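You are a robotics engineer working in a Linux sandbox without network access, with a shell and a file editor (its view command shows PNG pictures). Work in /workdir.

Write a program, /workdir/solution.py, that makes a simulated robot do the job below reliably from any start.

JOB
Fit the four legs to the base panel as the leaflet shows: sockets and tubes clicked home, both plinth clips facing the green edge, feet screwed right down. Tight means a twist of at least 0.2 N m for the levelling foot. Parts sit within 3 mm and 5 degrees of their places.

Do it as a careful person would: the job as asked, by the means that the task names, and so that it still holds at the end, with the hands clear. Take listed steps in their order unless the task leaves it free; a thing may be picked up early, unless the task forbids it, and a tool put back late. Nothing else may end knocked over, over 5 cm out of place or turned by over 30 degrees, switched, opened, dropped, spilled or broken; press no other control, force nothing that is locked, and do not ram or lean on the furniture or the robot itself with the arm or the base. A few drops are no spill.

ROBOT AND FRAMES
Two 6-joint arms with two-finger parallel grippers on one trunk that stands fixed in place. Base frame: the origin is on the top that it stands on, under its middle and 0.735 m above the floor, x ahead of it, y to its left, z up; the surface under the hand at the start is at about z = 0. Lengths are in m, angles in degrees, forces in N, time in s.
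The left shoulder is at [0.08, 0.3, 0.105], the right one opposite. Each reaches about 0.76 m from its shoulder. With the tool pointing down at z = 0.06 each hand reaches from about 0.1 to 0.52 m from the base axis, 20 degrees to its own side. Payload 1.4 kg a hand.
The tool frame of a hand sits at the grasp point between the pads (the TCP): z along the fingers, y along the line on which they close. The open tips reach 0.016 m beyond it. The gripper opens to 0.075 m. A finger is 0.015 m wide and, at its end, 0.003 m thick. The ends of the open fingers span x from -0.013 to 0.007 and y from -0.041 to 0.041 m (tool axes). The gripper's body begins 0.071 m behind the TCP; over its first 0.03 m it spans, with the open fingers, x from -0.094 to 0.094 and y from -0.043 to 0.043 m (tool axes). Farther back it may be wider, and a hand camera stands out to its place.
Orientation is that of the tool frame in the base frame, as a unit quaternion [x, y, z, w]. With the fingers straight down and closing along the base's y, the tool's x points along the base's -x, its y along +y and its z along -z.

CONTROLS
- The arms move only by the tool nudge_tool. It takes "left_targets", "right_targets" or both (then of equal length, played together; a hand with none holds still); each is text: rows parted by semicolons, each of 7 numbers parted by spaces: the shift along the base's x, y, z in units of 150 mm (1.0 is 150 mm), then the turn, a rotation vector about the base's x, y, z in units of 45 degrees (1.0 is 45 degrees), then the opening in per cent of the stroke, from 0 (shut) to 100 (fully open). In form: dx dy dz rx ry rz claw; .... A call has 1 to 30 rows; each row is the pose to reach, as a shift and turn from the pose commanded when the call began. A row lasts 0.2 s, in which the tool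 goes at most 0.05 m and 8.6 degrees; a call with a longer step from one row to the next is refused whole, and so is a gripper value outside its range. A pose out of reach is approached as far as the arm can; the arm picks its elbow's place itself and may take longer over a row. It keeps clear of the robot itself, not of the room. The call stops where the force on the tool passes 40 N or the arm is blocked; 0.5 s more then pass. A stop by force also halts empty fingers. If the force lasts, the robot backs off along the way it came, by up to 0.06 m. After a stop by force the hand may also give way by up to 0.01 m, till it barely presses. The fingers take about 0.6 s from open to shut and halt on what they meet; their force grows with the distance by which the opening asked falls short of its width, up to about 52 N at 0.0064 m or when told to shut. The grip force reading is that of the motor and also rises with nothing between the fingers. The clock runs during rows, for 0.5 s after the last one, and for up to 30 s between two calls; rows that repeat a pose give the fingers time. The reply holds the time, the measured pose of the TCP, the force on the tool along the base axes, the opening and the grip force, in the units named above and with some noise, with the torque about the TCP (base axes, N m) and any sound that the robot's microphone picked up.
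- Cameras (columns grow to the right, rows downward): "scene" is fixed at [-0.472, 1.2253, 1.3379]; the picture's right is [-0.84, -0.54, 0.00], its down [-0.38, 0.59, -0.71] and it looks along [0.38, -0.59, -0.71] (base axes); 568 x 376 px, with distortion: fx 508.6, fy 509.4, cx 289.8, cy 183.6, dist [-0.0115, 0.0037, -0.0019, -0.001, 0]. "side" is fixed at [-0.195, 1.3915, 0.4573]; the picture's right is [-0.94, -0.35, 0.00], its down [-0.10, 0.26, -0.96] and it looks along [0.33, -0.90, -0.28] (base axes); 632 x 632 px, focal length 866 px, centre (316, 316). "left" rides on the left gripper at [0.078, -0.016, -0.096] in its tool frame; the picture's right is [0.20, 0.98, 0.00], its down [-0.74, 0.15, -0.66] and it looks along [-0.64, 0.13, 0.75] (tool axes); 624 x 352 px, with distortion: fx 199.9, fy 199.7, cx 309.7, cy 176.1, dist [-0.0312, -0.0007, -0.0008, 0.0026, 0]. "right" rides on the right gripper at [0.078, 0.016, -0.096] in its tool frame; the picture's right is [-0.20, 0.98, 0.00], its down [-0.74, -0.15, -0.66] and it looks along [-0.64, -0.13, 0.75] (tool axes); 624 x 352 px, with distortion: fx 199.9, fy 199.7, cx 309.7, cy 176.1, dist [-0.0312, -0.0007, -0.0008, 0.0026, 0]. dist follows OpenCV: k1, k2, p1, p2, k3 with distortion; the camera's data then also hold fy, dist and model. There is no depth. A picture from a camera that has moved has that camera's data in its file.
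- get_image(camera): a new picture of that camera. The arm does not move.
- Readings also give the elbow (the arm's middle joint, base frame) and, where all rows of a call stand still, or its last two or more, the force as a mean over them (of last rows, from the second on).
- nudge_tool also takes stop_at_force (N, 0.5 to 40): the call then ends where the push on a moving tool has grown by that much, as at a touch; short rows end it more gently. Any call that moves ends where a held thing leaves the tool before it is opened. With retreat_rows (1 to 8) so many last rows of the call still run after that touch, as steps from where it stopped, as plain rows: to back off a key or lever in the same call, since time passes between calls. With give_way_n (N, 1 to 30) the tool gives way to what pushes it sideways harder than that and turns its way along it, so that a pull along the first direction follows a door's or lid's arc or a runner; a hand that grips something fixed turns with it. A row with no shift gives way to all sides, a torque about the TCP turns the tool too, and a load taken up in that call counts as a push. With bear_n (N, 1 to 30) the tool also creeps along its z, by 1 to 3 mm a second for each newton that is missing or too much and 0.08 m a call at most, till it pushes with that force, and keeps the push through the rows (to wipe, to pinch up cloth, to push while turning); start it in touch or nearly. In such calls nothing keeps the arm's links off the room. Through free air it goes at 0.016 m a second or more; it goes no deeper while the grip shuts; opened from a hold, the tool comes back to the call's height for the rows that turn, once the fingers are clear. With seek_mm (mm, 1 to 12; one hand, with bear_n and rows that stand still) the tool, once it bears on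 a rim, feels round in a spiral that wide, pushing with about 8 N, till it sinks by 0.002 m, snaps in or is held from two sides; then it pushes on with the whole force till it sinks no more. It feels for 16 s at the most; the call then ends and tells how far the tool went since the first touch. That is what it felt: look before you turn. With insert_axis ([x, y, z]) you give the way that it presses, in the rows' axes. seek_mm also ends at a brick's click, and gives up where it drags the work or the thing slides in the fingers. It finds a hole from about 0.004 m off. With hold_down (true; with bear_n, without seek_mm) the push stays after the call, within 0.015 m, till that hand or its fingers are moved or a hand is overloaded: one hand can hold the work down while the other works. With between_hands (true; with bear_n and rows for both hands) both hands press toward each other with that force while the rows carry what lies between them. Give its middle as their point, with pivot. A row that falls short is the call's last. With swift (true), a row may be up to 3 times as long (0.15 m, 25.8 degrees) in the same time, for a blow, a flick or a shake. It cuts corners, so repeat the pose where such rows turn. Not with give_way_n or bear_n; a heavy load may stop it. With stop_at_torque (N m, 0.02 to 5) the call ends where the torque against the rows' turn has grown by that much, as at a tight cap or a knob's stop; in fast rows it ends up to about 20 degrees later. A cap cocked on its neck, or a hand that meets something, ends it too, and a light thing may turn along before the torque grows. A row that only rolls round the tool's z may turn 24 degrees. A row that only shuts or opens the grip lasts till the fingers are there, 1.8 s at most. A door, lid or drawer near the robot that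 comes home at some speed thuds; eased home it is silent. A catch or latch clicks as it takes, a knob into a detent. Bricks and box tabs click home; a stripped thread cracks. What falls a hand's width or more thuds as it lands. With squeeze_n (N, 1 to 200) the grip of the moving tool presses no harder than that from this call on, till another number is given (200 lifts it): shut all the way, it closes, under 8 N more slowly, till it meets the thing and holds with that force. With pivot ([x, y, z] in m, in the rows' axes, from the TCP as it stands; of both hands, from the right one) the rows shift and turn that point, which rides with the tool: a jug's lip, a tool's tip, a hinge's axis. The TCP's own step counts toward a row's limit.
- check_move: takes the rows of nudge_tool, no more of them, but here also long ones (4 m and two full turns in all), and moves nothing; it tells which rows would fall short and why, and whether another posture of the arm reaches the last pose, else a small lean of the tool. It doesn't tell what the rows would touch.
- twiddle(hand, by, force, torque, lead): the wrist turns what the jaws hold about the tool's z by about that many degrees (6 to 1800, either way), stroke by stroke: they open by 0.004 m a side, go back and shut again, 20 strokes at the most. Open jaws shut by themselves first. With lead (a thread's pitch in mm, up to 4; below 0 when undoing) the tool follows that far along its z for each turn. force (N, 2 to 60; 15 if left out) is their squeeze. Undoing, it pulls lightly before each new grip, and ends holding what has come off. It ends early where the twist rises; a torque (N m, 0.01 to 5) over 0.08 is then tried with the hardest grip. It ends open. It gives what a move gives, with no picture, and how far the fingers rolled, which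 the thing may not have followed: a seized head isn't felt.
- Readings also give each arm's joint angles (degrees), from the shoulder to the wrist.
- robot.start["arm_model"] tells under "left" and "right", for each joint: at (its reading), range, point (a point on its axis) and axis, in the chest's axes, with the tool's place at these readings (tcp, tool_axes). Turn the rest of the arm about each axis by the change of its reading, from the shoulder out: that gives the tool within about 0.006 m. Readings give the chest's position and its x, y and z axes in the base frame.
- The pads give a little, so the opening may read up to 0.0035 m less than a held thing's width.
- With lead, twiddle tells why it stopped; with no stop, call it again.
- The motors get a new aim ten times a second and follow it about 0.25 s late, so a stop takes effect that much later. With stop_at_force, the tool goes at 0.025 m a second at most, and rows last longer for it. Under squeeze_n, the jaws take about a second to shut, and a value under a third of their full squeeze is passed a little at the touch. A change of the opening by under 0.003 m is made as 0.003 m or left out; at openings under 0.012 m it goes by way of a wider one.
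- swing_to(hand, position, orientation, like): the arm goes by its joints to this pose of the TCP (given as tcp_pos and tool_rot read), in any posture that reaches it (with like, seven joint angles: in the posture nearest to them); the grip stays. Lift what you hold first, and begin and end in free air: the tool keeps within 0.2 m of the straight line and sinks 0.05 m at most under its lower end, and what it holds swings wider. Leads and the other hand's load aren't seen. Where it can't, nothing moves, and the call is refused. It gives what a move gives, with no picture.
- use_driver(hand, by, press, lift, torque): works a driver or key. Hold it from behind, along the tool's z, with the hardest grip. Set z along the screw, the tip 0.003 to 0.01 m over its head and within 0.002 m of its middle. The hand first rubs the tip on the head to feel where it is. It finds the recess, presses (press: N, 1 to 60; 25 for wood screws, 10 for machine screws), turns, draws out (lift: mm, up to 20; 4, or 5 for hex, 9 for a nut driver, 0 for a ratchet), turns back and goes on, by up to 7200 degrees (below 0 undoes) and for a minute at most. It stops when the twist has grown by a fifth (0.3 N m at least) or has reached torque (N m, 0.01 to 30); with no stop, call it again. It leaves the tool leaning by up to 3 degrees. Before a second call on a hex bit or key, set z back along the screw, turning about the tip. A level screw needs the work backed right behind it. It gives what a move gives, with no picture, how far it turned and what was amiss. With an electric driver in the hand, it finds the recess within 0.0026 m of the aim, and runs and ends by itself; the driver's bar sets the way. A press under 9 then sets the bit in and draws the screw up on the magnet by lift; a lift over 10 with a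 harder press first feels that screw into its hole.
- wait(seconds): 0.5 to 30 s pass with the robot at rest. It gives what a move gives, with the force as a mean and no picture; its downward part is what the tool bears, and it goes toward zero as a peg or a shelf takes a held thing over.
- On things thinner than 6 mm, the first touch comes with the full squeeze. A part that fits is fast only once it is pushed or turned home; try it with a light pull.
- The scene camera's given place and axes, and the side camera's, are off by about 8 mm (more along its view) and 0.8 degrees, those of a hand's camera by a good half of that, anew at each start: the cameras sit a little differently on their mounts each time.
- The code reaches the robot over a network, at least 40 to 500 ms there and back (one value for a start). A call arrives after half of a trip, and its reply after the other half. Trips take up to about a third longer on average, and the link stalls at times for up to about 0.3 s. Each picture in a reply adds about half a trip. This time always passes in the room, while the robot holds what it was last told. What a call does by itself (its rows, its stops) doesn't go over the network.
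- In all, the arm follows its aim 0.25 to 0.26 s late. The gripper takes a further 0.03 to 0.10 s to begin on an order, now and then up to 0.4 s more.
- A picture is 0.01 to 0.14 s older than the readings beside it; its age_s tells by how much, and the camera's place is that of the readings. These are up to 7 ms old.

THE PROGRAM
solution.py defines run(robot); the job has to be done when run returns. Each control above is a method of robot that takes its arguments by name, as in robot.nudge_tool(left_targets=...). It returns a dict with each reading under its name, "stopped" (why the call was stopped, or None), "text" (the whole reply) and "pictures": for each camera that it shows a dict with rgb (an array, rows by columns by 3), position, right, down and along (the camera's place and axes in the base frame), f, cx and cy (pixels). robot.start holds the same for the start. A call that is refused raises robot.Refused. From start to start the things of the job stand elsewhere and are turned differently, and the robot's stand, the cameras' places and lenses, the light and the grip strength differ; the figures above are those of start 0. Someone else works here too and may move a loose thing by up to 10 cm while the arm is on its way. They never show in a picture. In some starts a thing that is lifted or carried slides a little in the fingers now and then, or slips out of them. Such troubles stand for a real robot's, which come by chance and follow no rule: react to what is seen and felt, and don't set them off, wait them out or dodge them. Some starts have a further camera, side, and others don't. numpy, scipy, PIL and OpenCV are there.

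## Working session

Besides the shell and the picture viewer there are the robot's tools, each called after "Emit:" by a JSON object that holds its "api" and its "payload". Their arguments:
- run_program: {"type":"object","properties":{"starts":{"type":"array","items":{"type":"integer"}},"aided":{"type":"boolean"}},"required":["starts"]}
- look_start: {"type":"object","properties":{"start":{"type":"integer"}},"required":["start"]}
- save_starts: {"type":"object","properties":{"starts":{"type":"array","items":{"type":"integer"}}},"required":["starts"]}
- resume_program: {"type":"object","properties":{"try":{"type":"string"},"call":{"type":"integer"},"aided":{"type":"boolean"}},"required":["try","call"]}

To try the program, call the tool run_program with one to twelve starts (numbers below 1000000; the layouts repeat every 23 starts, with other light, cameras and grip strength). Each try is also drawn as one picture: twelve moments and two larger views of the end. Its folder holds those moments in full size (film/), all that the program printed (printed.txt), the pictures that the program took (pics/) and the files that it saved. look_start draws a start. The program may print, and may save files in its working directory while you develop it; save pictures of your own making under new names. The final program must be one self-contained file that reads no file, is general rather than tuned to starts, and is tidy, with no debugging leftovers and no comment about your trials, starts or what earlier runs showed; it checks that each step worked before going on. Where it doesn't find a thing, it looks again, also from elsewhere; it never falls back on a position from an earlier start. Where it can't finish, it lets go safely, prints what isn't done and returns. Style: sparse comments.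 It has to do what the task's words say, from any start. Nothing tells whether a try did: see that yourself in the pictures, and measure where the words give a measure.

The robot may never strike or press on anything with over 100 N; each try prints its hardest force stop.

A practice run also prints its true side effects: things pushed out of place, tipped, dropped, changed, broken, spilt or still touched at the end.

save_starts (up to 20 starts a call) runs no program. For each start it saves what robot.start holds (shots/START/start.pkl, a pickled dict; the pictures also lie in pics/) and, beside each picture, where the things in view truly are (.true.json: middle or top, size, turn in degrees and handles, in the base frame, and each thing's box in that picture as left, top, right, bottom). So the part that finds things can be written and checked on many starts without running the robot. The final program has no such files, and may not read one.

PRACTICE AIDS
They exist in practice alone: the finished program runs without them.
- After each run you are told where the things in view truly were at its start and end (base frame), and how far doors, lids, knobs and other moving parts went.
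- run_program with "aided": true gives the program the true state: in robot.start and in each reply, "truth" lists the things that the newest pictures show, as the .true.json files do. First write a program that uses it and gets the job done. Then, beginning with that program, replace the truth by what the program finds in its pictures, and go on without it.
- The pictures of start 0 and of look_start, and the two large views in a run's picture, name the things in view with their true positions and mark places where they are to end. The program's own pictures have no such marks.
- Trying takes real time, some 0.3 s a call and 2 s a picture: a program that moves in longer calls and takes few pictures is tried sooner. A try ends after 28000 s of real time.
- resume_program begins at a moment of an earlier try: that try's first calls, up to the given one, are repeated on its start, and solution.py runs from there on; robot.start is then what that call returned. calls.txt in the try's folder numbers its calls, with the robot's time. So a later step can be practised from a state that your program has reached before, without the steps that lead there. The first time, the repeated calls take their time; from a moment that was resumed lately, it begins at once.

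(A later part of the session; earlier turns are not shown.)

View /workdir/tmp/m.png

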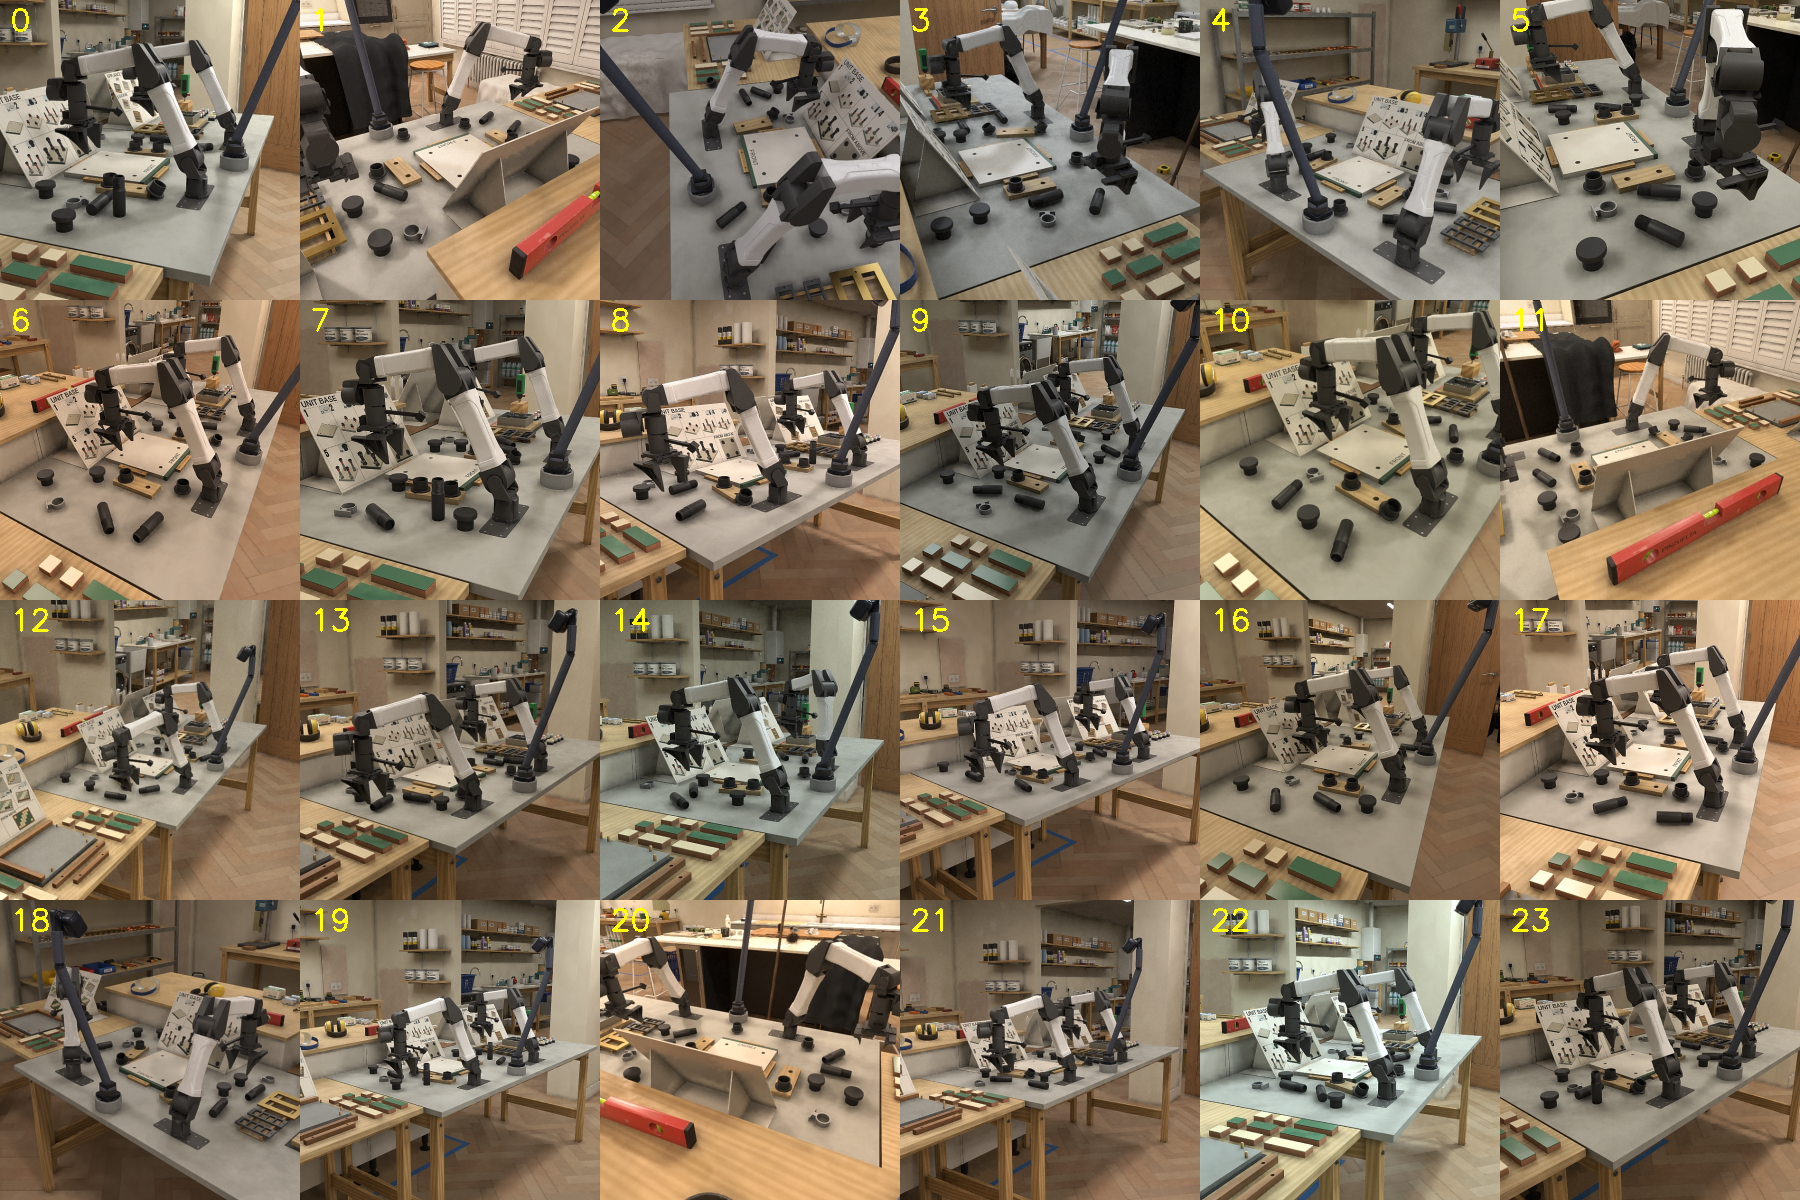

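```bash
cd /workdir; cat > solution.py <<'E'
import numpy as np, pickle, time
from scipy.spatial.transform import Rotation as Rot
DOWN=Rot.from_quat([0,1,0,0])
def rows(p0,R0,p1,R1,g,step=0.04,ang=7):
    d=np.array(p1)-p0; rv=(R1*R0.inv()).as_rotvec(degrees=True)
    n=int(max(1,np.ceil(np.linalg.norm(d)/step),np.ceil(np.linalg.norm(rv)/ang)))
    return '; '.join(' '.join('%.5f'%v for v in [*(d*k/n/0.15),*(rv*k/n/45),g]) for k in range(1,n+1))
def run(robot):
    s=robot.start
    print([ (t['name']) for t in s['truth']] if 'truth' in s else None)
    print([a for a in dir(robot) if not a.startswith('__')])
    p=np.array(s['left_tcp_pos']);R=Rot.from_quat(s['left_tool_rot'])
    def go(p1,R1,g=100):
        nonlocal p,R
        t=time.time()
        r=robot.nudge_tool(left_targets=rows(p,R,p1,R1,g))
        p=np.array(p1,float);R=R1
        print('cmd',p,R.as_quat(),time.time()-t);print(r['text'], list(r), list(r['pictures']))
        return r
    go([0.3,0.3,0.25],DOWN)
    r=robot.get_image(camera='left');print(r['text'],list(r))
    print(r.get('truth'))
    for pos,pitch,yaw in (([0.42,0.17,0.2],-55,-10),([0.45,0.1,0.15],-60,-15),([0.45,0.2,0.15],-60,-5),([0.35,0.15,0.2],-20,-15),([0.35,0.15,0.12],-20,-15)):
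        go(pos,Rot.from_euler('z',yaw,degrees=True)*Rot.from_euler('y',pitch,degrees=True)*DOWN)
        t=time.time()
        r=robot.get_image(camera='left'); print(time.time()-t)
    print(robot.check_move(left_targets='2 0 0 0 0 0 100')['text'])
    print(robot.wait(seconds=0.5)['text'])
E
```

```text
(no output)
```

Emit:
{"api": "run_program", "payload": {"starts": [0], "aided": true}}

```text
start 0: the program ran to its end; ended at 10 s after 14 calls; force stops 0; side effects: none; picture: runs/004_start0/film.png
truly, at the start (base frame, m): plinth clip middle [0.351, 0.487, 0.009], turned -33.0 degrees; plinth clip middle [0.627, -0.196, 0.009], turned 88.0 degrees; leg socket middle [0.166, 0.35, 0.022], turned 145.0 degrees; leg tube middle [0.216, 0.5, 0.054], turned -90.0 degrees; levelling foot middle [0.465, 0.459, 0.021], turned -166.0 degrees; leg socket middle [0.297, -0.042, 0.028], turned -81.0 degrees; leg tube middle [0.158, -0.148, 0.017], turned -139.0 degrees; levelling foot middle [0.428, -0.16, 0.021], turned 67.0 degrees; leg socket middle [0.312, 0.351, 0.028], turned -87.0 degrees; leg tube middle [0.281, 0.477, 0.017], turned -89.0 degrees; levelling foot middle [0.307, 0.617, 0.021], turned 45.0 degrees; leg socket middle [0.388, -0.028, 0.028], turned -81.0 degrees; leg tube middle [0.342, -0.229, 0.017], turned 179.0 degrees; levelling foot middle [0.15, -0.044, 0.021], turned 121.0 degrees; face plate middle [0.44, -0.375, 0.022], turned -90.0 degrees; plate rest middle [0.36, -0.375, 0.009], turned -90.0 degrees
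truly, at the end (base frame, m): plinth clip middle [0.351, 0.487, 0.009], turned -33.0 degrees; plinth clip middle [0.627, -0.196, 0.009], turned 88.0 degrees; leg socket middle [0.166, 0.35, 0.022], turned 145.0 degrees; leg tube middle [0.216, 0.5, 0.054], turned -90.0 degrees; levelling foot middle [0.465, 0.459, 0.021], turned -166.0 degrees; leg socket middle [0.297, -0.042, 0.028], turned -81.0 degrees; leg tube middle [0.158, -0.148, 0.017], turned -139.0 degrees; levelling foot middle [0.428, -0.16, 0.021], turned 67.0 degrees; leg socket middle [0.312, 0.351, 0.028], turned -87.0 degrees; leg tube middle [0.281, 0.477, 0.017], turned -89.0 degrees; levelling foot middle [0.307, 0.617, 0.021], turned 45.0 degrees; leg socket middle [0.388, -0.028, 0.028], turned -81.0 degrees; leg tube middle [0.342, -0.229, 0.017], turned 179.0 degrees; levelling foot middle [0.15, -0.044, 0.021], turned 121.0 degrees; base panel middle [0.365, 0.165, 0.009], turned -90.0 degrees; face plate middle [0.44, -0.375, 0.022], turned -90.0 degrees
, 'left_elbow', 'right_tcp_pos', 'right_tool_rot', 'right_force', 'right_torque', 'right_finger_gap', 'right_grip_force', 'right_joint angles', 'right_elbow', "left joints allow a turn about the tool's z of", 'chest position', 'chest axes', 'truth', 'pictures'] []
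0.6700124740600586
cmd [0.35 0.15 0.12] [ 0.12854321  0.97638259 -0.02266564  0.17216259] 0.8354816436767578
time: 8.9
left_tcp_pos: [0.4041, 0.1514, 0.0426]
left_tool_rot: [0.129, 0.978, -0.02, 0.165]
left_force: [0.5, 0.6, 0.3]
left_torque: [0.04, 0.01, -0.05]
left_finger_gap: 0.0749
left_grip_force: 0.1
left_joint angles: [23.8, 16.9, 0.0, 103.7, 40.5, 93.0, 8.2]
left_elbow: [0.149, 0.261, 0.358]
right_tcp_pos: [0.3975, -0.2948, 0.1222]
right_tool_rot: [0.003, 1.0, 0.005, -0.01]
right_force: [0.7, -0.1, 0.0]
right_torque: [-0.02, -0.03, 0.02]
right_finger_gap: 0.0749
right_grip_force: 0.0
right_joint angles: [0.5, 25.8, 0.0, 73.6, 81.7, 89.4, 0.7]
right_elbow: [0.1949, -0.299, 0.343]
left joints allow a turn about the tool's z of: [130.0, -110.0]
chest position: [0.0001, 0.0001, 0.105]
chest axes: [[1.0, 0.0, 0.0], [0.0, 1.0, 0.0], [0.0, 0.0, 1.0]] ['stopped', 'text', 'time', 'left_tcp_pos', 'left_tool_rot', 'left_force', 'left_torque', 'left_finger_gap', 'left_grip_force', 'left_joint angles', 'left_elbow', 'right_tcp_pos', 'right_tool_rot', 'right_force', 'right_torque', 'right_finger_gap', 'right_grip_force', 'right_joint angles', 'right_elbow', "left joints allow a turn about the tool's z of", 'chest position', 'chest axes', 'truth', 'pictures'] []
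0.5456147193908691
left hand would fall short: row 1 (row 1: the arm can't take that pose from this posture; short by 0.123 m and 0.0 degrees; no clear posture reaches the last pose from here)
time: 10.1
left_tcp_pos: [0.4095, 0.1489, 0.0436]
left_tool_rot: [0.128, 0.976, -0.023, 0.176]
left_force: [-0.8, -0.1, 0.4]
left_mean force: [0.0, 0.21, 0.85]
left_torque: [0.07, 0.04, -0.01]
left_finger_gap: 0.0749
left_grip_force: 0.1
left_joint angles: [23.8, 16.9, 0.0, 103.8, 39.0, 93.0, 8.2]
left_elbow: [0.149, 0.261, 0.358]
right_tcp_pos: [0.3975, -0.2948, 0.1222]
right_tool_rot: [0.003, 1.0, 0.005, -0.01]
right_force: [-0.6, 0.4, 0.0]
right_mean force: [-0.08, 0.23, -0.14]
right_torque: [0.01, 0.03, 0.0]
right_finger_gap: 0.0749
right_grip_force: 0.0
right_joint angles: [0.5, 25.8, 0.0, 73.6, 81.7, 89.4, 0.7]
right_elbow: [0.1949, -0.299, 0.343]
chest position: [0.0001, 0.0001, 0.105]
chest axes: [[1.0, 0.0, 0.0], [0.0, 1.0, 0.0], [0.0, 0.0, 1.0]]
```

```bash
cd /workdir; ls runs/004_start0 runs/004_start0/pics; cat runs/004_start0/calls.txt | cut -c1-200; grep -E "^cmd|^left_tcp|^left_tool|^time|^\[|^[0-9]" runs/004_start0/printed.txt | cut -c1-1500
```

```text
runs/004_start0:
calls.txt
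film
film.png
pics
printed.txt
solution.py

runs/004_start0/pics:
000_left.json
000_left.png
000_right.json
000_right.png
000_scene.json
000_scene.png
000_side.json
000_side.png
002_left.json
002_left.png
004_left.json
004_left.png
006_left.json
006_left.png
009_left.json
009_left.png
011_left.json
011_left.png
013_left.json
013_left.png
1 1.2 s nudge_tool
2 1.2 s get_image
3 3.4 s nudge_tool
4 3.5 s get_image
5 4.7 s nudge_tool
6 4.7 s get_image
7 5.9 s nudge_tool
8 5.9 s get_image
9 7.7 s nudge_tool
10 7.8 s get_image
11 8.9 s nudge_tool
12 9.0 s get_image
13 9.1 s check_move
14 10.1 s wait
['plinth clip', 'plinth clip', 'leg socket', 'leg tube', 'levelling foot', 'leg socket', 'leg tube', 'levelling foot', 'leg socket', 'leg tube', 'levelling foot', 'leg socket', 'leg tube', 'levelling foot', 'face plate', 'plate rest']
['Refused', '_answer', '_n', 'start']
cmd [0.3  0.3  0.25] [0. 1. 0. 0.] 0.8126206398010254
time: 1.2
left_tcp_pos: [0.3603, 0.2956, 0.1656]
left_tool_rot: [-0.003, 1.0, -0.005, 0.0]
[{'name': 'plinth clip', 'centre': [0.351, 0.487, 0.009], 'size': [0.046, 0.056, 0.018], 'yaw': -33.0, 'tilt': 0, 'foot_top_z': [0.0, 0.018]}, {'name': 'plinth clip', 'centre': [0.627, -0.196, 0.009], 'size': [0.046, 0.056, 0.018], 'yaw': 88.0, 'tilt': 0, 'foot_top_z': [0.0, 0.018]}, {'name': 'leg socket', 'centre': [0.166, 0.35, 0.022], 'size': [0.058, 0.058, 0.044], 'yaw': 145.0, 'tilt': 27, 'foot_top_z': [-0.016, 0.061]}, {'name': 'leg tube', 'centre': [0.216, 0.5, 0.054], 'size': [0.034, 0.034, 0.107], 'yaw': -90.0, 'tilt': 0, 'foot_top_z': [0.0, 0.107]}, {'name': 'levelling foot', 'centre': [0.465, 0.459, 0.021], 'size': [0.058, 0.058, 0.042], 'yaw': -166.0, 'tilt': 0, 'foot_top_z': [0.0, 0.042]}, {'name': 'leg socket', 'centre': [0.297, -0.042, 0.028], 'size': [0.058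, 0.058, 0.044], 'yaw': -81.0, 'tilt': 0, 'foot_top_z': [0.006, 0.05]}, {'name': 'leg tube', 'centre': [0.158, -0.148, 0.017], 'size': [0.034, 0.034, 0.107], 'yaw': -139.0, 'tilt': 90, 'foot_top_z': [0.0, 0.034]}, {'name': 'levelling foot', 'centre': [0.428, -0.16, 0.021], 'size': [0.058, 0.058, 0.042], 'yaw': 67.0, 'tilt': 0, 'foot_top_z': [0.0, 0.042]}, {'name': 'leg socket', 'centre': [0.312, 0.351, 0.028], 'size': [0.058, 0.058, 0.044], 'yaw': -87.0, 'tilt': 0, 'foot_top_z': [0.006, 0.05]}, {'name': 'leg tube', 'centre': [0.281, 0.477, 0.017], 'size': [0.034, 0.034, 0.107], 'yaw': -89.0, 'tilt': 90, 'foot_top_z': [0.0, 0.034]}, {'name': 'levelling foot', 'centre': [0.307, 0.617, 0.021], 'size': [0.058, 0
cmd [0.42 0.17 0.2 ] [ 0.07730809  0.88363549 -0.04024404  0.45999152] 1.3107984066009521
time: 3.4
left_tcp_pos: [0.4698, 0.1685, 0.1109]
left_tool_rot: [0.082, 0.897, -0.046, 0.433]
0.6957283020019531
cmd [0.45 0.1  0.15] [ 0.113039    0.85861644 -0.0652631   0.49572243] 0.7476983070373535
time: 4.7
left_tcp_pos: [0.4999, 0.1008, 0.0646]
left_tool_rot: [0.119, 0.868, -0.07, 0.477]
0.5618405342102051
cmd [0.45 0.2  0.15] [ 0.0377755   0.86520114 -0.02180969  0.49952411] 0.7661557197570801
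time: 5.9
left_tcp_pos: [0.5079, 0.1962, 0.0619]
left_tool_rot: [0.036, 0.872, -0.022, 0.487]
0.7730898857116699
cmd [0.35 0.15 0.2 ] [ 0.12854321  0.97638259 -0.02266564  0.17216259] 1.1102347373962402
time: 7.7
left_tcp_pos: [0.4163, 0.1473, 0.1216]
left_tool_rot: [0.129, 0.971, -0.027, 0.198]
0.6700124740600586
cmd [0.35 0.15 0.12] [ 0.12854321  0.97638259 -0.02266564  0.17216259] 0.8354816436767578
time: 8.9
left_tcp_pos: [0.4041, 0.1514, 0.0426]
left_tool_rot: [0.129, 0.978, -0.02, 0.165]
0.5456147193908691
time: 10.1
left_tcp_pos: [0.4095, 0.1489, 0.0436]
left_tool_rot: [0.128, 0.976, -0.023, 0.176]
```

View /workdir/runs/004_start0/film.png

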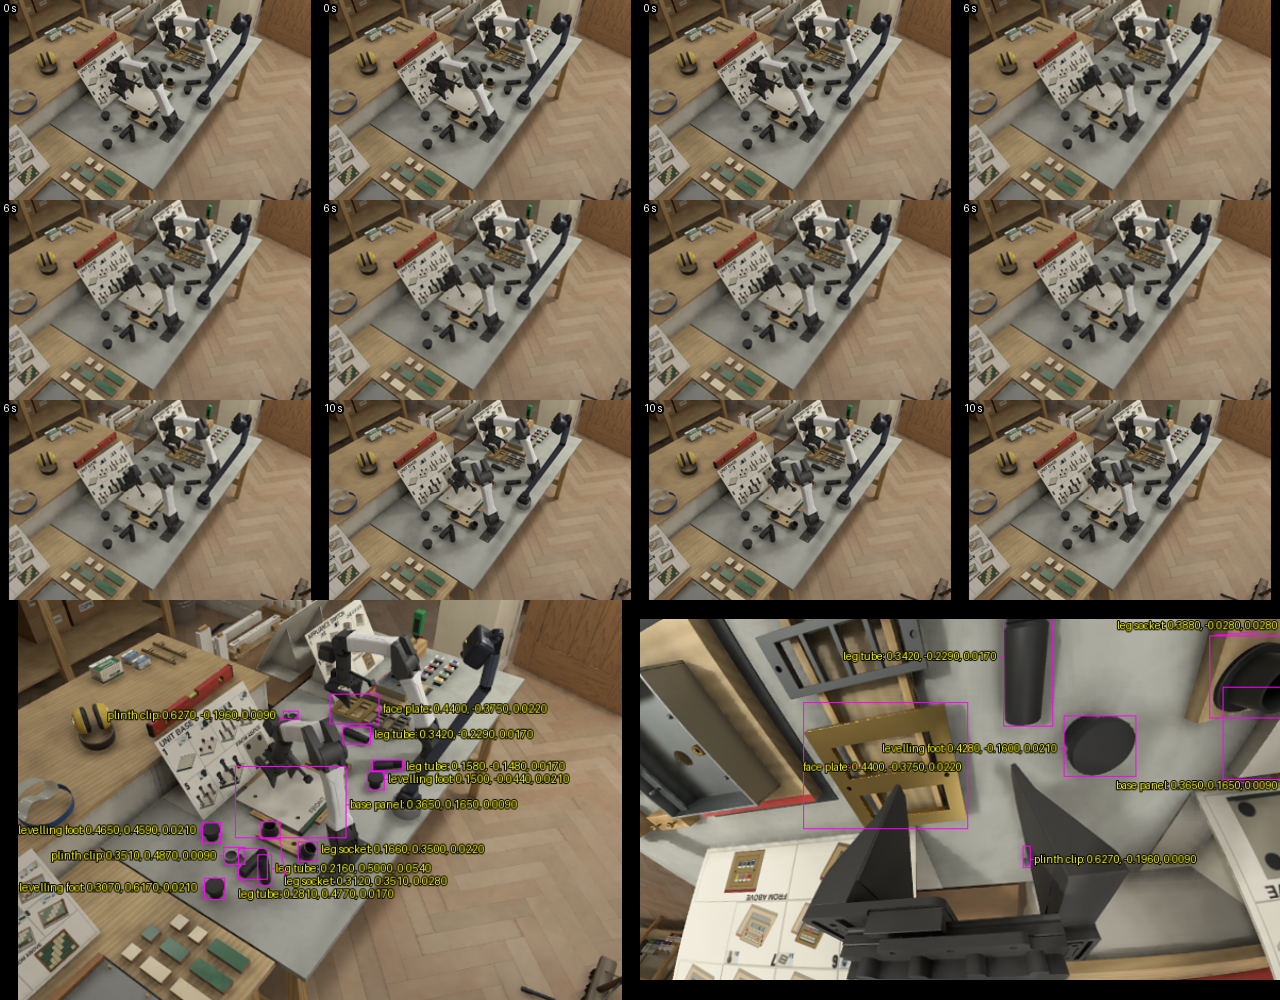

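```bash
cd /workdir; sed -n 3,28p runs/004_start0/printed.txt | cut -c1-400; python3 - <<'E'
import cv2,numpy as np
ims=[cv2.resize(cv2.rotate(cv2.imread(f'runs/004_start0/pics/{n}_left.png'),cv2.ROTATE_180),None,fx=1.5,fy=1.5,interpolation=cv2.INTER_CUBIC) for n in ('002','004','006','009','011','013')]
cv2.imwrite('tmp/m.png',np.vstack([np.hstack(ims[i:i+2]) for i in (0,2,4)]))
E
```

```text
cmd [0.3  0.3  0.25] [0. 1. 0. 0.] 0.8126206398010254
time: 1.2
left_tcp_pos: [0.3603, 0.2956, 0.1656]
left_tool_rot: [-0.003, 1.0, -0.005, 0.0]
left_force: [1.5, 0.4, 0.1]
left_torque: [0.03, -0.01, 0.01]
left_finger_gap: 0.0749
left_grip_force: 0.0
left_joint angles: [0.4, 16.8, 0.0, 75.9, 87.2, 89.4, 0.7]
left_elbow: [0.1559, 0.2989, 0.3581]
left hand out of reach, approached as far as the arm can: row 3 (row 3: joint 4 at its end (1 is at the shoulder); short by 0.034 m and 0.0 degrees)
right_tcp_pos: [0.3975, -0.2948, 0.1222]
right_tool_rot: [0.002, 1.0, 0.005, -0.01]
right_force: [0.2, 0.1, -0.7]
right_torque: [-0.02, 0.01, 0.03]
right_finger_gap: 0.0749
right_grip_force: 0.3
right_joint angles: [0.5, 25.8, 0.0, 73.6, 81.7, 89.4, 0.7]
right_elbow: [0.1949, -0.299, 0.343]
left joints allow a turn about the tool's z of: [120.0, -120.0]
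chest position: [0.0001, 0.0001, 0.105]
chest axes: [[1.0, 0.0, 0.0], [0.0, 1.0, 0.0], [0.0, 0.0, 1.0]] ['stopped', 'text', 'time', 'left_tcp_pos', 'left_tool_rot', 'left_force', 'left_torque', 'left_finger_gap', 'left_grip_force', 'left_joint angles', 'left_elbow', 'left hand out of reach, approached as far as the arm can', 'right_tcp_pos', 'right_tool_rot', 'right_force', 'right_torque', 'right_finger_gap', 'right_grip_force', 'right_
taken ['stopped', 'text', 'taken', 'truth', 'pictures']
[{'name': 'plinth clip', 'centre': [0.351, 0.487, 0.009], 'size': [0.046, 0.056, 0.018], 'yaw': -33.0, 'tilt': 0, 'foot_top_z': [0.0, 0.018]}, {'name': 'plinth clip', 'centre': [0.627, -0.196, 0.009], 'size': [0.046, 0.056, 0.018], 'yaw': 88.0, 'tilt': 0, 'foot_top_z': [0.0, 0.018]}, {'name': 'leg socket', 'centre': [0.166, 0.35, 0.022], 'size': [0.058, 0.058, 0.044], 'yaw': 145.0, 'tilt': 27, 'fo
cmd [0.42 0.17 0.2 ] [ 0.07730809  0.88363549 -0.04024404  0.45999152] 1.3107984066009521
time: 3.4
```

View /workdir/tmp/m.png

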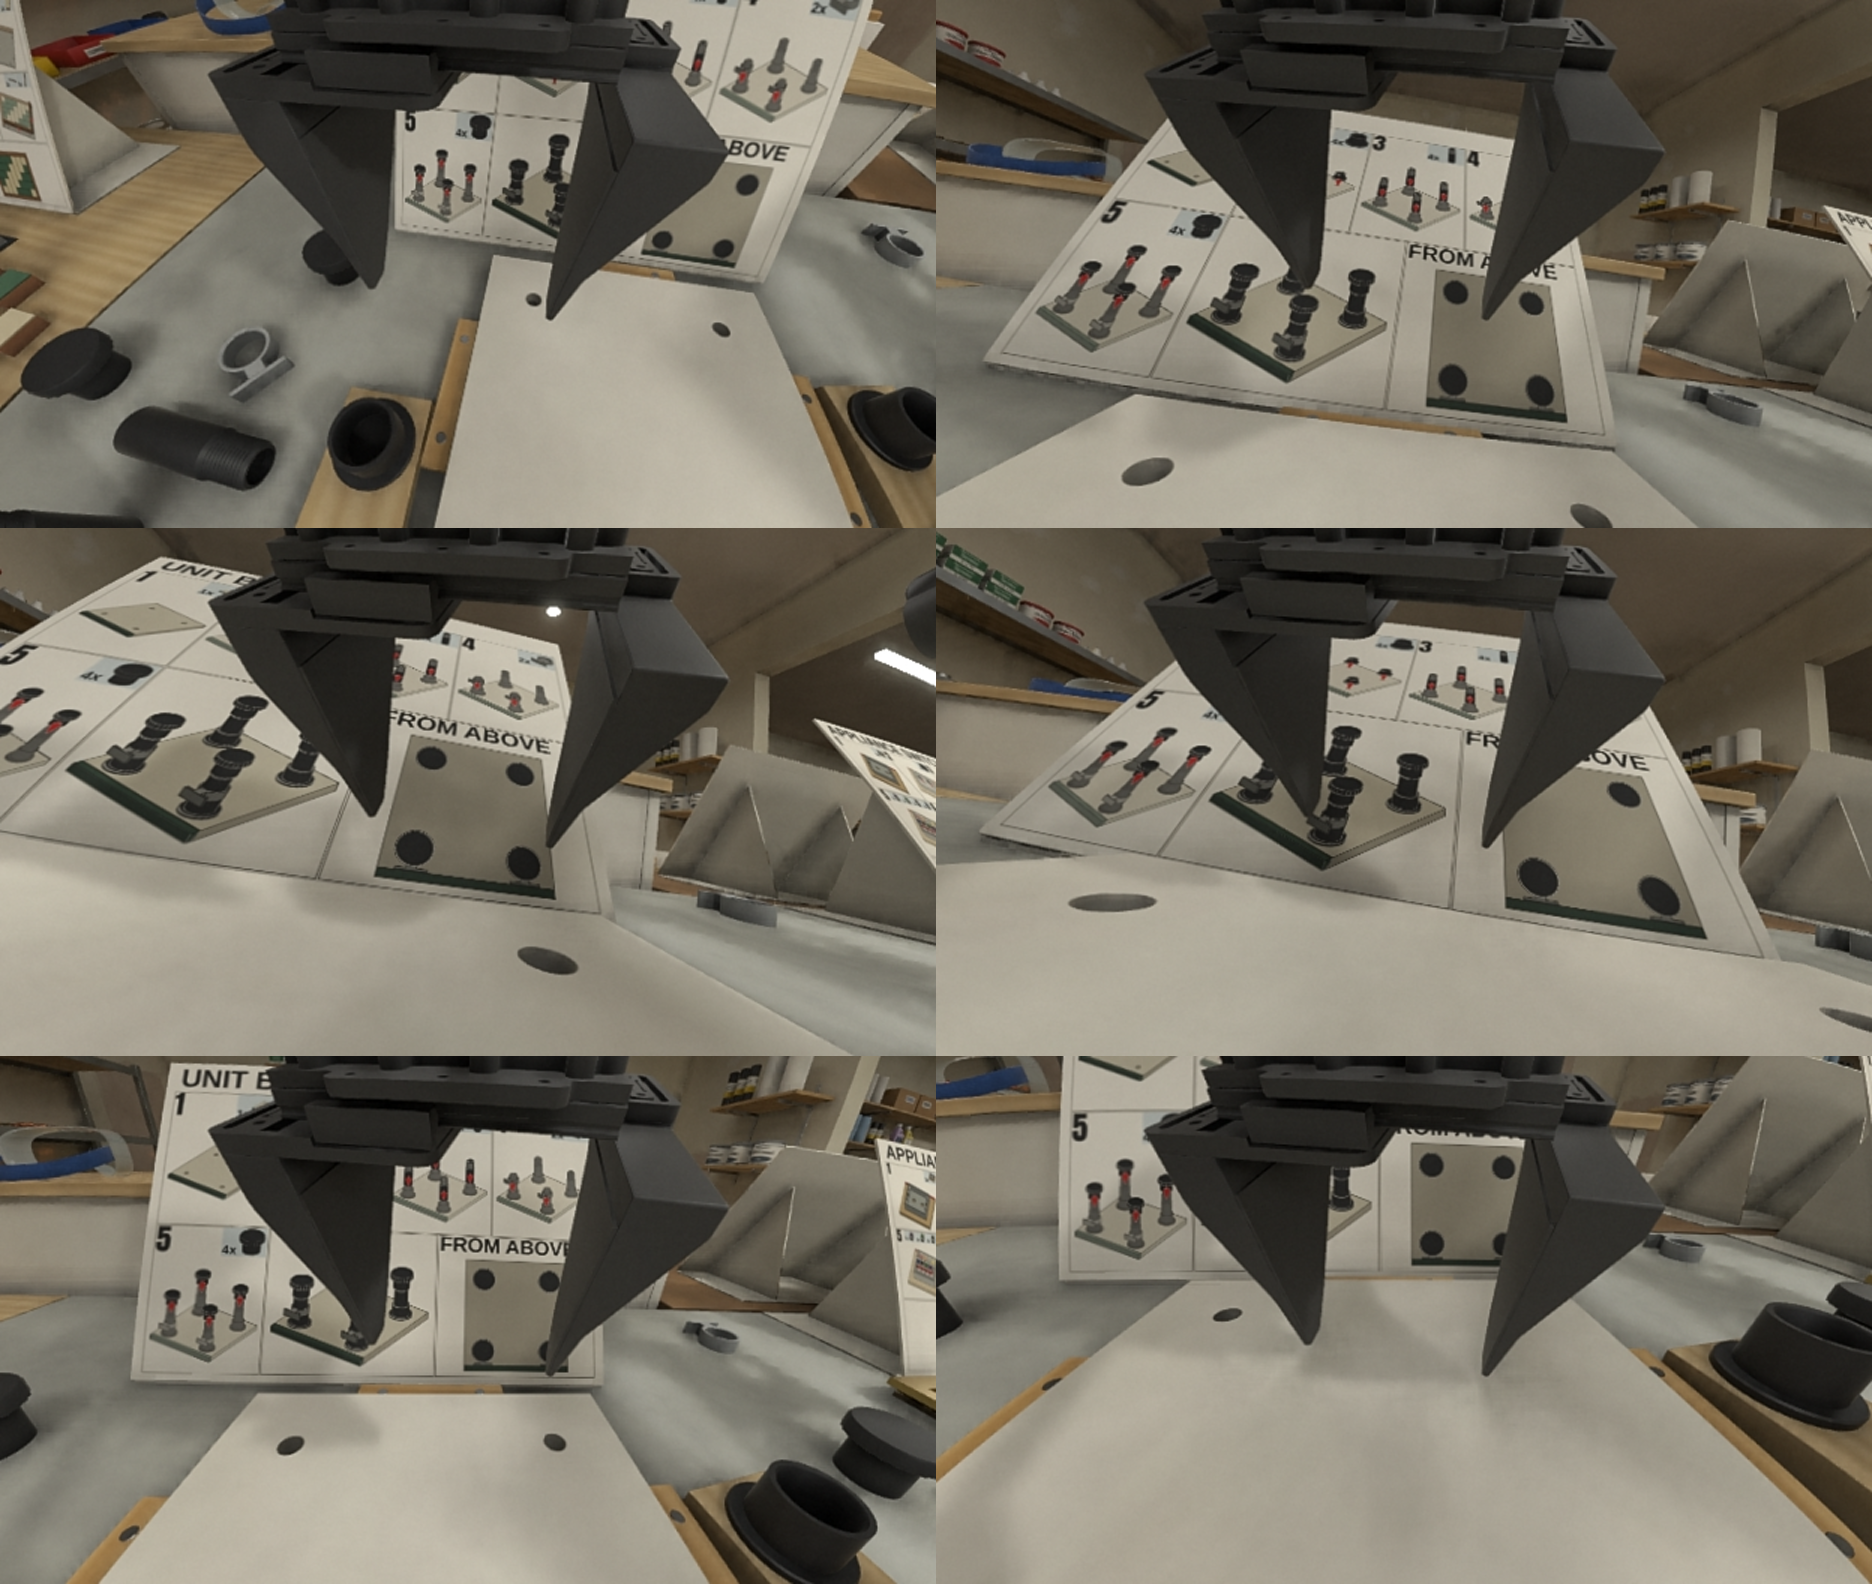

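```bash
cd /workdir; grep -ho '{"name": "base panel"[^}]*}' -r shots | sort | uniq | head; grep -ho '{"name": "socket block"[^}]*}' -r shots | head -2; grep -o "{'name': 'base panel'[^}]*}" runs/004_start0/printed.txt; python3 - <<'E'
import pickle,numpy as np
for s in (0,1,3,14):
    st=pickle.load(open(f'shots/{s}/start.pkl','rb'))
    for h in ('left','right'):
        m=st['arm_model'][h]
        P=np.array(m['point']);A=np.array(m['axis']);T=np.array(m['tool_axes']);t=np.array(m['tcp'])
        print(s,h,m['at'],np.linalg.norm(P[3]-P[1]).round(4),np.linalg.norm(P[4]-P[3]).round(4),[(T@(P[i]-t)).round(4) for i in (4,5,6)], (t+st['chest position']-st[h+'_tcp_pos']).round(4), st['chest position'])
        c=st['pictures'][h]
        from scipy.spatial.transform import Rotation as Rot
        R=Rot.from_quat(st[h+'_tool_rot']).as_matrix()
        print('   cam',(T@(c['position']-t-[0,0,.105])).round(4),(T@np.array([c['right'],c['down'],c['along']]).T).T.round(4).tolist())
E
```

```text
{"name": "socket block", "centre": [0.31, 0.287, 0.009], "size": [0.066, 0.16, 0.018], "yaw": -90.0, "tilt": 0, "foot_top_z": [0.0, 0.018], "box": [251, 376, 355, 416]}
{"name": "socket block", "centre": [0.31, 0.287, 0.009], "size": [0.066, 0.16, 0.018], "yaw": -90.0, "tilt": 0, "foot_top_z": [0.0, 0.018], "box": [173, 206, 244, 257]}
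0 left [0.47, 25.19, 0.0, 76.16, 79.4, 89.38, 0.7] 0.264 0.2522 [array([-0.044 , -0.0009, -0.2403]), array([-0.0835, -0.0005, -0.1663]), array([-0.044,  0.   , -0.131])] [ 0.      0.0001 -0.0002] [0.0001, 0.0001, 0.105]
   cam [ 0.0783 -0.0153 -0.0963] [[0.2033, 0.979, -0.0014], [-0.74, 0.1527, -0.6552], [-0.6413, 0.1343, 0.7556]]
0 right [0.45, 25.81, 0.0, 73.65, 81.68, 89.43, 0.72] 0.264 0.2523 [array([-0.044 ,  0.0008, -0.2402]), array([-0.0835,  0.0005, -0.1662]), array([-0.044 , -0.    , -0.1309])] [ 0.0003  0.     -0.    ] [0.0001, 0.0001, 0.105]
   cam [ 0.0798  0.0159 -0.096 ] [[-0.2026, 0.9793, -0.0006], [-0.7402, -0.1536, -0.6547], [-0.6412, -0.1323, 0.756]]
1 left [-62.47, 22.26, 0.0, 81.43, 76.42, 90.52, -61.36] 0.2641 0.2523 [array([-0.0434,  0.0003, -0.2403]), array([-0.0629,  0.0346, -0.1663]), array([-0.044, -0.   , -0.131])] [ 0.0001 -0.0002  0.0002] [-0.0, -0.0, 0.1052]
   cam [ 0.0789 -0.0162 -0.0963] [[0.2035, 0.9791, 0.0], [-0.739, 0.1537, -0.656], [-0.6422, 0.1335, 0.7549]]
1 right [0.53, 25.83, 0.0, 73.57, 81.62, 89.4, 0.46] 0.2641 0.2522 [array([-0.044 ,  0.0008, -0.2402]), array([-0.0835,  0.0003, -0.1662]), array([-0.0439,  0.    , -0.131 ])] [-0.0001 -0.0001  0.0002] [-0.0, -0.0, 0.1052]
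   cam [ 0.0781  0.0149 -0.0959] [[-0.2023, 0.9793, 0.0008], [-0.7392, -0.1521, -0.656], [-0.6423, -0.1332, 0.7547]]
3 left [-50.92, 3.68, 0.0, 103.55, 73.5, 90.63, -50.29] 0.264 0.2522 [array([-0.0434,  0.0006, -0.2404]), array([-0.0692,  0.0304, -0.1664]), array([-4.400e-02,  1.000e-04, -1.311e-01])] [ 0.0001  0.0003 -0.0001] [0.0001, 0.0001, 0.105]
   cam [ 0.0791 -0.0156 -0.0965] [[0.2024, 0.9793, -0.0003], [-0.7385, 0.1523, -0.6569], [-0.6433, 0.1332, 0.754]]
3 right [0.43, 25.83, 0.0, 73.67, 81.75, 89.33, 0.74] 0.2641 0.2523 [array([-0.0441,  0.0009, -0.2403]), array([-0.0835,  0.0005, -0.1664]), array([-0.044, -0.   , -0.131])] [0.0001 0.0001 0.    ] [0.0001, 0.0001, 0.105]
   cam [ 0.079   0.0145 -0.0958] [[-0.2033, 0.9791, -0.0004], [-0.7385, -0.1536, -0.6565], [-0.6428, -0.1332, 0.7543]]
14 left [0.49, 25.35, 0.0, 74.68, 80.62, 89.4, 0.81] 0.264 0.2522 [array([-0.044 , -0.0008, -0.2403]), array([-0.0835, -0.0006, -0.1663]), array([-0.044, -0.   , -0.131])] [0.     0.     0.0002] [-0.0001, -0.0, 0.1051]
   cam [ 0.079  -0.0161 -0.0961] [[0.2041, 0.9789, 0.0], [-0.7383, 0.154, -0.6566], [-0.6428, 0.134, 0.7542]]
14 right [-32.61, 7.01, 0.0, 96.93, 76.58, 90.43, -31.72] 0.2641 0.2523 [array([-0.0437, -0.0005, -0.2403]), array([-0.0776, -0.0207, -0.1663]), array([-0.044, -0.   , -0.131])] [ 0.0001 -0.0001  0.0002] [-0.0001, -0.0, 0.1051]
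   cam [ 0.0788  0.0151 -0.0957] [[-0.2017, 0.9795, -0.0001], [-0.7389, -0.1523, -0.6563], [-0.6429, -0.1323, 0.7544]]
```

```bash
mkdir -p /workdir/dev; cd /workdir/dev; cat > kin.py <<'E'
import numpy as np
from scipy.spatial.transform import Rotation as Rot

DEG = np.pi / 180
UPPER, FORE, FORE_SET, WRIST = 0.264, 0.25224, 13.76 * DEG, 0.074
TCP_IN_WRIST = np.array([0.044, 0.0, 0.1663])
SIGN = {'left': -1.0, 'right': 1.0}
LOW = np.array([-145, -88, 2, -88, -88, -118]) * DEG
HIGH = np.array([145, 118, 175, 88, 88, 118]) * DEG


def rx(a):
    c, s = np.cos(a), np.sin(a)
    return np.array([[1, 0, 0], [0, c, -s], [0, s, c]])


def ry(a):
    c, s = np.cos(a), np.sin(a)
    return np.array([[c, 0, s], [0, 1, 0], [-s, 0, c]])


def rz(a):
    c, s = np.cos(a), np.sin(a)
    return np.array([[c, -s, 0], [s, c, 0], [0, 0, 1]])


def pose(R, p):
    T = np.eye(4)
    T[:3, :3], T[:3, 3] = R, p
    return T


def inv(T):
    return pose(T[:3, :3].T, -T[:3, :3].T @ T[:3, 3])


def arm_base(hand):
    return np.array([0.06, -0.3 * SIGN[hand], 0.105])


def chain(hand, q):
    """Tool pose, and a point and the axis of each joint."""
    R1 = rz(q[0])
    b = arm_base(hand)
    s = b + 0.02 * R1[:, 0]
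    e = s + UPPER * (R1 @ ry(q[1]))[:, 2]
    w = e + FORE * (R1 @ ry(q[1] + q[2] - FORE_SET))[:, 2]
    R4 = R1 @ ry(q[1] + q[2] + q[3])
    c = w + WRIST * R4[:, 2]
    R = R4 @ rx(q[4]) @ rz(q[5])
    y = R1[:, 1]
    return pose(R, c + R @ TCP_IN_WRIST), np.array([b, s, e, w, c, c]), np.array([[0, 0, 1], y, y, y, R4[:, 0], R[:, 2]])


def fk(hand, q):
    return chain(hand, q)[0]


def ik(hand, T):
    R = T[:3, :3]
    c = T[:3, 3] - R @ TCP_IN_WRIST - arm_base(hand)
    q0 = np.arctan2(c[1], c[0])
    M = rz(-q0) @ R
    pitch = np.arctan2(M[0, 2], M[2, 2]) % (2 * np.pi)
    q4 = -np.arcsin(np.clip(M[1, 2], -1, 1))
    q5 = np.arctan2(M[1, 0], M[1, 1])
    r = np.hypot(c[0], c[1]) - 0.02 - WRIST * np.sin(pitch)
    z = c[2] - WRIST * np.cos(pitch)
    k = (r * r + z * z - UPPER ** 2 - FORE ** 2) / (2 * UPPER * FORE)
    if abs(k) > 1:
        return None
    bend = np.arccos(k)
    q1 = np.arctan2(r, z) - np.arctan2(FORE * np.sin(bend), UPPER + FORE * np.cos(bend))
    q2 = bend + FORE_SET
    return np.array([q0, q1, q2, pitch - q1 - q2, q4, q5])


def margin(q):
    return -1.0 if q is None else min((q - LOW).min(), (HIGH - q).min(), q[2] - FORE_SET - 10 * DEG)


def read_joints(hand, a):
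    s = SIGN[hand]
    return np.array([s * a[0], a[1], a[3], a[4], s * (a[5] - 90), s * a[6]]) * DEG


def tool_rot(azimuth, tilt):
    """Fingers down, leaning by tilt so that they point toward azimuth; the camera is behind them."""
    return rz(azimuth) @ ry(np.pi - tilt)
E
python3 - <<'E'
from kin import *
import pickle
for s in (0,1,3,14):
    st=pickle.load(open(f'../shots/{s}/start.pkl','rb'))
    for h in ('left','right'):
        q=read_joints(h,st['arm_model'][h]['at'])
        T=fk(h,q);print((T[:3,3]-st[h+'_tcp_pos']).round(4),(Rot.from_matrix(T[:3,:3])*Rot.from_quat(st[h+'_tool_rot']).inv()).as_rotvec(degrees=True).round(2),abs(ik(h,T)-q).max())
# azimuth range vs radius, tilt
for z in (0.035,0.10,0.15,0.175):
  print('z',z)
  for r in (0.15,0.2,0.25,0.3,0.35,0.4,0.45,0.5,0.55,0.6,0.65):
    out=[]
    for tilt in (-45,-30,-15,0,15,30,45,60):
        ok=[a for a in range(0,181,5) if margin(ik('left',pose(tool_rot(a*DEG,tilt*DEG),[0.06+r,0.3,z])))>4*DEG]
        out.append('%d:%s'%(tilt,'%d-%d'%(min(ok),max(ok)) if ok else '-'))
    print(r,' '.join('%-11s'%o for o in out))
E
```

```text
[-0.0001 -0.     -0.0002] [-0.04 -0.05  0.01] 6.661338147750939e-16
[ 0.0002 -0.0001 -0.0001] [-0.01 -0.    0.07] 2.220446049250313e-16
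[ 0.0001 -0.0003 -0.0001] [-0.08  0.05 -0.04] 6.661338147750939e-16
[-0.0001 -0.0001 -0.0001] [ 0.02 -0.01 -0.05] 8.881784197001252e-16
[-0.      0.0002 -0.0002] [0.07 0.03 0.05] 3.3306690738754696e-16
[ 0.     -0.0001 -0.    ] [-0.03 -0.    0.03] 4.440892098500626e-16
[ 0.0001 -0.0001  0.    ] [-0.02 -0.03 -0.02] 8.881784197001252e-16
[ 0.0002 -0.0001  0.0001] [ 0.03 -0.02  0.03] 2.220446049250313e-16
z 0.035
0.15 -45:0-155   -30:0-160   -15:0-140   0:0-125     15:0-110    30:0-90     45:0-70     60:20-45   
0.2 -45:40-150  -30:0-145   -15:0-135   0:0-125     15:0-110    30:0-95     45:0-80     60:25-65   
0.25 -45:60-140  -30:0-135   -15:0-130   0:0-120     15:0-110    30:0-100    45:0-85     60:15-70   
0.3 -45:70-135  -30:45-130  -15:0-125   0:0-120     15:0-110    30:0-100    45:0-90     60:0-75    
0.35 -45:80-130  -30:60-125  -15:0-125   0:0-120     15:0-110    30:0-100    45:0-90     60:0-80    
0.4 -45:85-125  -30:75-125  -15:50-120  0:0-115     15:0-110    30:0-105    45:0-95     60:0-85    
0.45 -45:90-125  -30:85-125  -15:75-120  0:0-115     15:0-110    30:0-95     45:0-90     60:0-80    
0.5 -45:100-120 -30:100-120 -15:95-120  0:100-115   15:0-80     30:0-80     45:0-80     60:0-80    
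0.55 -45:110-120 -30:110-120 -15:120-120 0:-         15:-        30:0-55     45:0-65     60:0-70    
0.6 -45:120-120 -30:-       -15:-       0:-         15:-        30:-        45:0-45     60:0-60    
0.65 -45:-       -30:-       -15:-       0:-         15:-        30:-        45:0-10     60:0-45    
z 0.1
0.15 -45:85-160  -30:60-160  -15:0-140   0:0-125     15:0-110    30:0-90     45:0-65     60:10-45   
0.2 -45:80-150  -30:60-145  -15:0-135   0:0-125     15:0-110    30:0-95     45:0-80     60:0-65    
0.25 -45:85-140  -30:65-135  -15:0-130   0:0-120     15:0-110    30:0-100    45:0-85     60:0-70    
0.3 -45:85-135  -30:75-130  -15:45-125  0:0-120     15:0-110    30:0-100    45:0-90     60:0-75    
0.35 -45:90-130  -30:80-125  -15:65-125  0:0-120     15:0-110    30:0-100    45:0-90     60:0-80    
0.4 -45:95-125  -30:90-125  -15:80-120  0:25-115    15:0-105    30:0-90     45:0-85     60:0-80    
0.45 -45:100-125 -30:100-125 -15:95-120  0:105-115   15:0-75     30:0-80     45:0-80     60:0-75    
0.5 -45:105-120 -30:105-120 -15:115-120 0:-         15:-        30:0-65     45:0-70     60:0-75    
0.55 -45:115-120 -30:120-120 -15:-       0:-         15:-        30:0-25     45:0-55     60:0-65    
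0.6 -45:-       -30:-       -15:-       0:-         15:-        30:-        45:0-35     60:0-55    
0.65 -45:-       -30:-       -15:-       0:-         15:-        30:-        45:-        60:0-35    
z 0.15
0.15 -45:-       -30:-       -15:-       0:0-30      15:0-65     30:0-60     45:0-50     60:0-30    
0.2 -45:110-150 -30:105-145 -15:95-135  0:0-110     15:0-85     30:0-75     45:0-65     60:0-55    
0.25 -45:100-140 -30:95-135  -15:85-130  0:0-120     15:0-95     30:0-80     45:0-75     60:0-65    
0.3 -45:100-135 -30:95-130  -15:85-125  0:0-120     15:0-90     30:0-85     45:0-75     60:0-70    
0.35 -45:100-130 -30:95-125  -15:95-125  0:95-120    15:0-85     30:0-80     45:0-75     60:0-75    
0.4 -45:100-125 -30:100-125 -15:105-120 0:-         15:0-65     30:0-75     45:0-75     60:0-75    
0.45 -45:105-125 -30:110-125 -15:115-120 0:-         15:0-20     30:0-65     45:0-70     60:0-70    
0.5 -45:110-120 -30:115-120 -15:-       0:-         15:-        30:0-45     45:0-65     60:0-70    
0.55 -45:120-120 -30:-       -15:-       0:-         15:-        30:-        45:0-45     60:0-60    
0.6 -45:-       -30:-       -15:-       0:-         15:-        30:-        45:0-15     60:0-50    
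0.65 -45:-       -30:-       -15:-       0:-         15:-        30:-        45:-        60:0-30    
z 0.175
0.15 -45:-       -30:-       -15:-       0:-         15:0-40     30:0-50     45:0-40     60:0-25    
0.2 -45:125-150 -30:125-145 -15:135-135 0:-         15:0-60     30:0-65     45:0-60     60:0-50    
0.25 -45:110-140 -30:110-135 -15:110-130 0:-         15:0-70     30:0-70     45:0-70     60:0-60    
0.3 -45:105-135 -30:105-130 -15:105-125 0:-         15:0-70     30:0-75     45:0-70     60:0-70    
0.35 -45:105-130 -30:105-125 -15:110-125 0:-         15:0-60     30:0-70     45:0-70     60:0-70    
0.4 -45:105-125 -30:110-125 -15:115-120 0:-         15:0-40     30:0-65     45:0-70     60:0-70    
0.45 -45:110-125 -30:115-125 -15:-       0:-         15:-        30:0-55     45:0-65     60:0-70    
0.5 -45:115-120 -30:120-120 -15:-       0:-         15:-        30:0-30     45:0-60     60:0-65    
0.55 -45:120-120 -30:-       -15:-       0:-         15:-        30:-        45:0-40     60:0-55    
0.6 -45:-       -30:-       -15:-       0:-         15:-        30:-        45:-        60:0-45    
0.65 -45:-       -30:-       -15:-       0:-         15:-        30:-        45:-        60:0-20    
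```

```bash
cd /workdir; python3 - <<'E'
import pickle,numpy as np,cv2
out=[]
for h in ('left','right'):
    A=np.array([pickle.load(open(f'shots/{s}/start.pkl','rb'))['pictures'][h]['rgb'] for s in range(40)]).astype(float)
    g=A.mean(3); g/=np.percentile(g.reshape(40,-1),80,axis=1)[:,None,None]
    m=(g<0.45).mean(0)
    one=np.clip((A[5]/255)**0.5*300,0,255)[:,:,::-1]
    out.append(np.hstack([np.dstack([m*255]*3),one]))
im=cv2.resize(np.vstack(out).astype(np.uint8),None,fx=1.4,fy=1.4,interpolation=cv2.INTER_CUBIC)
cv2.imwrite('tmp/m.png',im)
E
```

```text
(no output)
```

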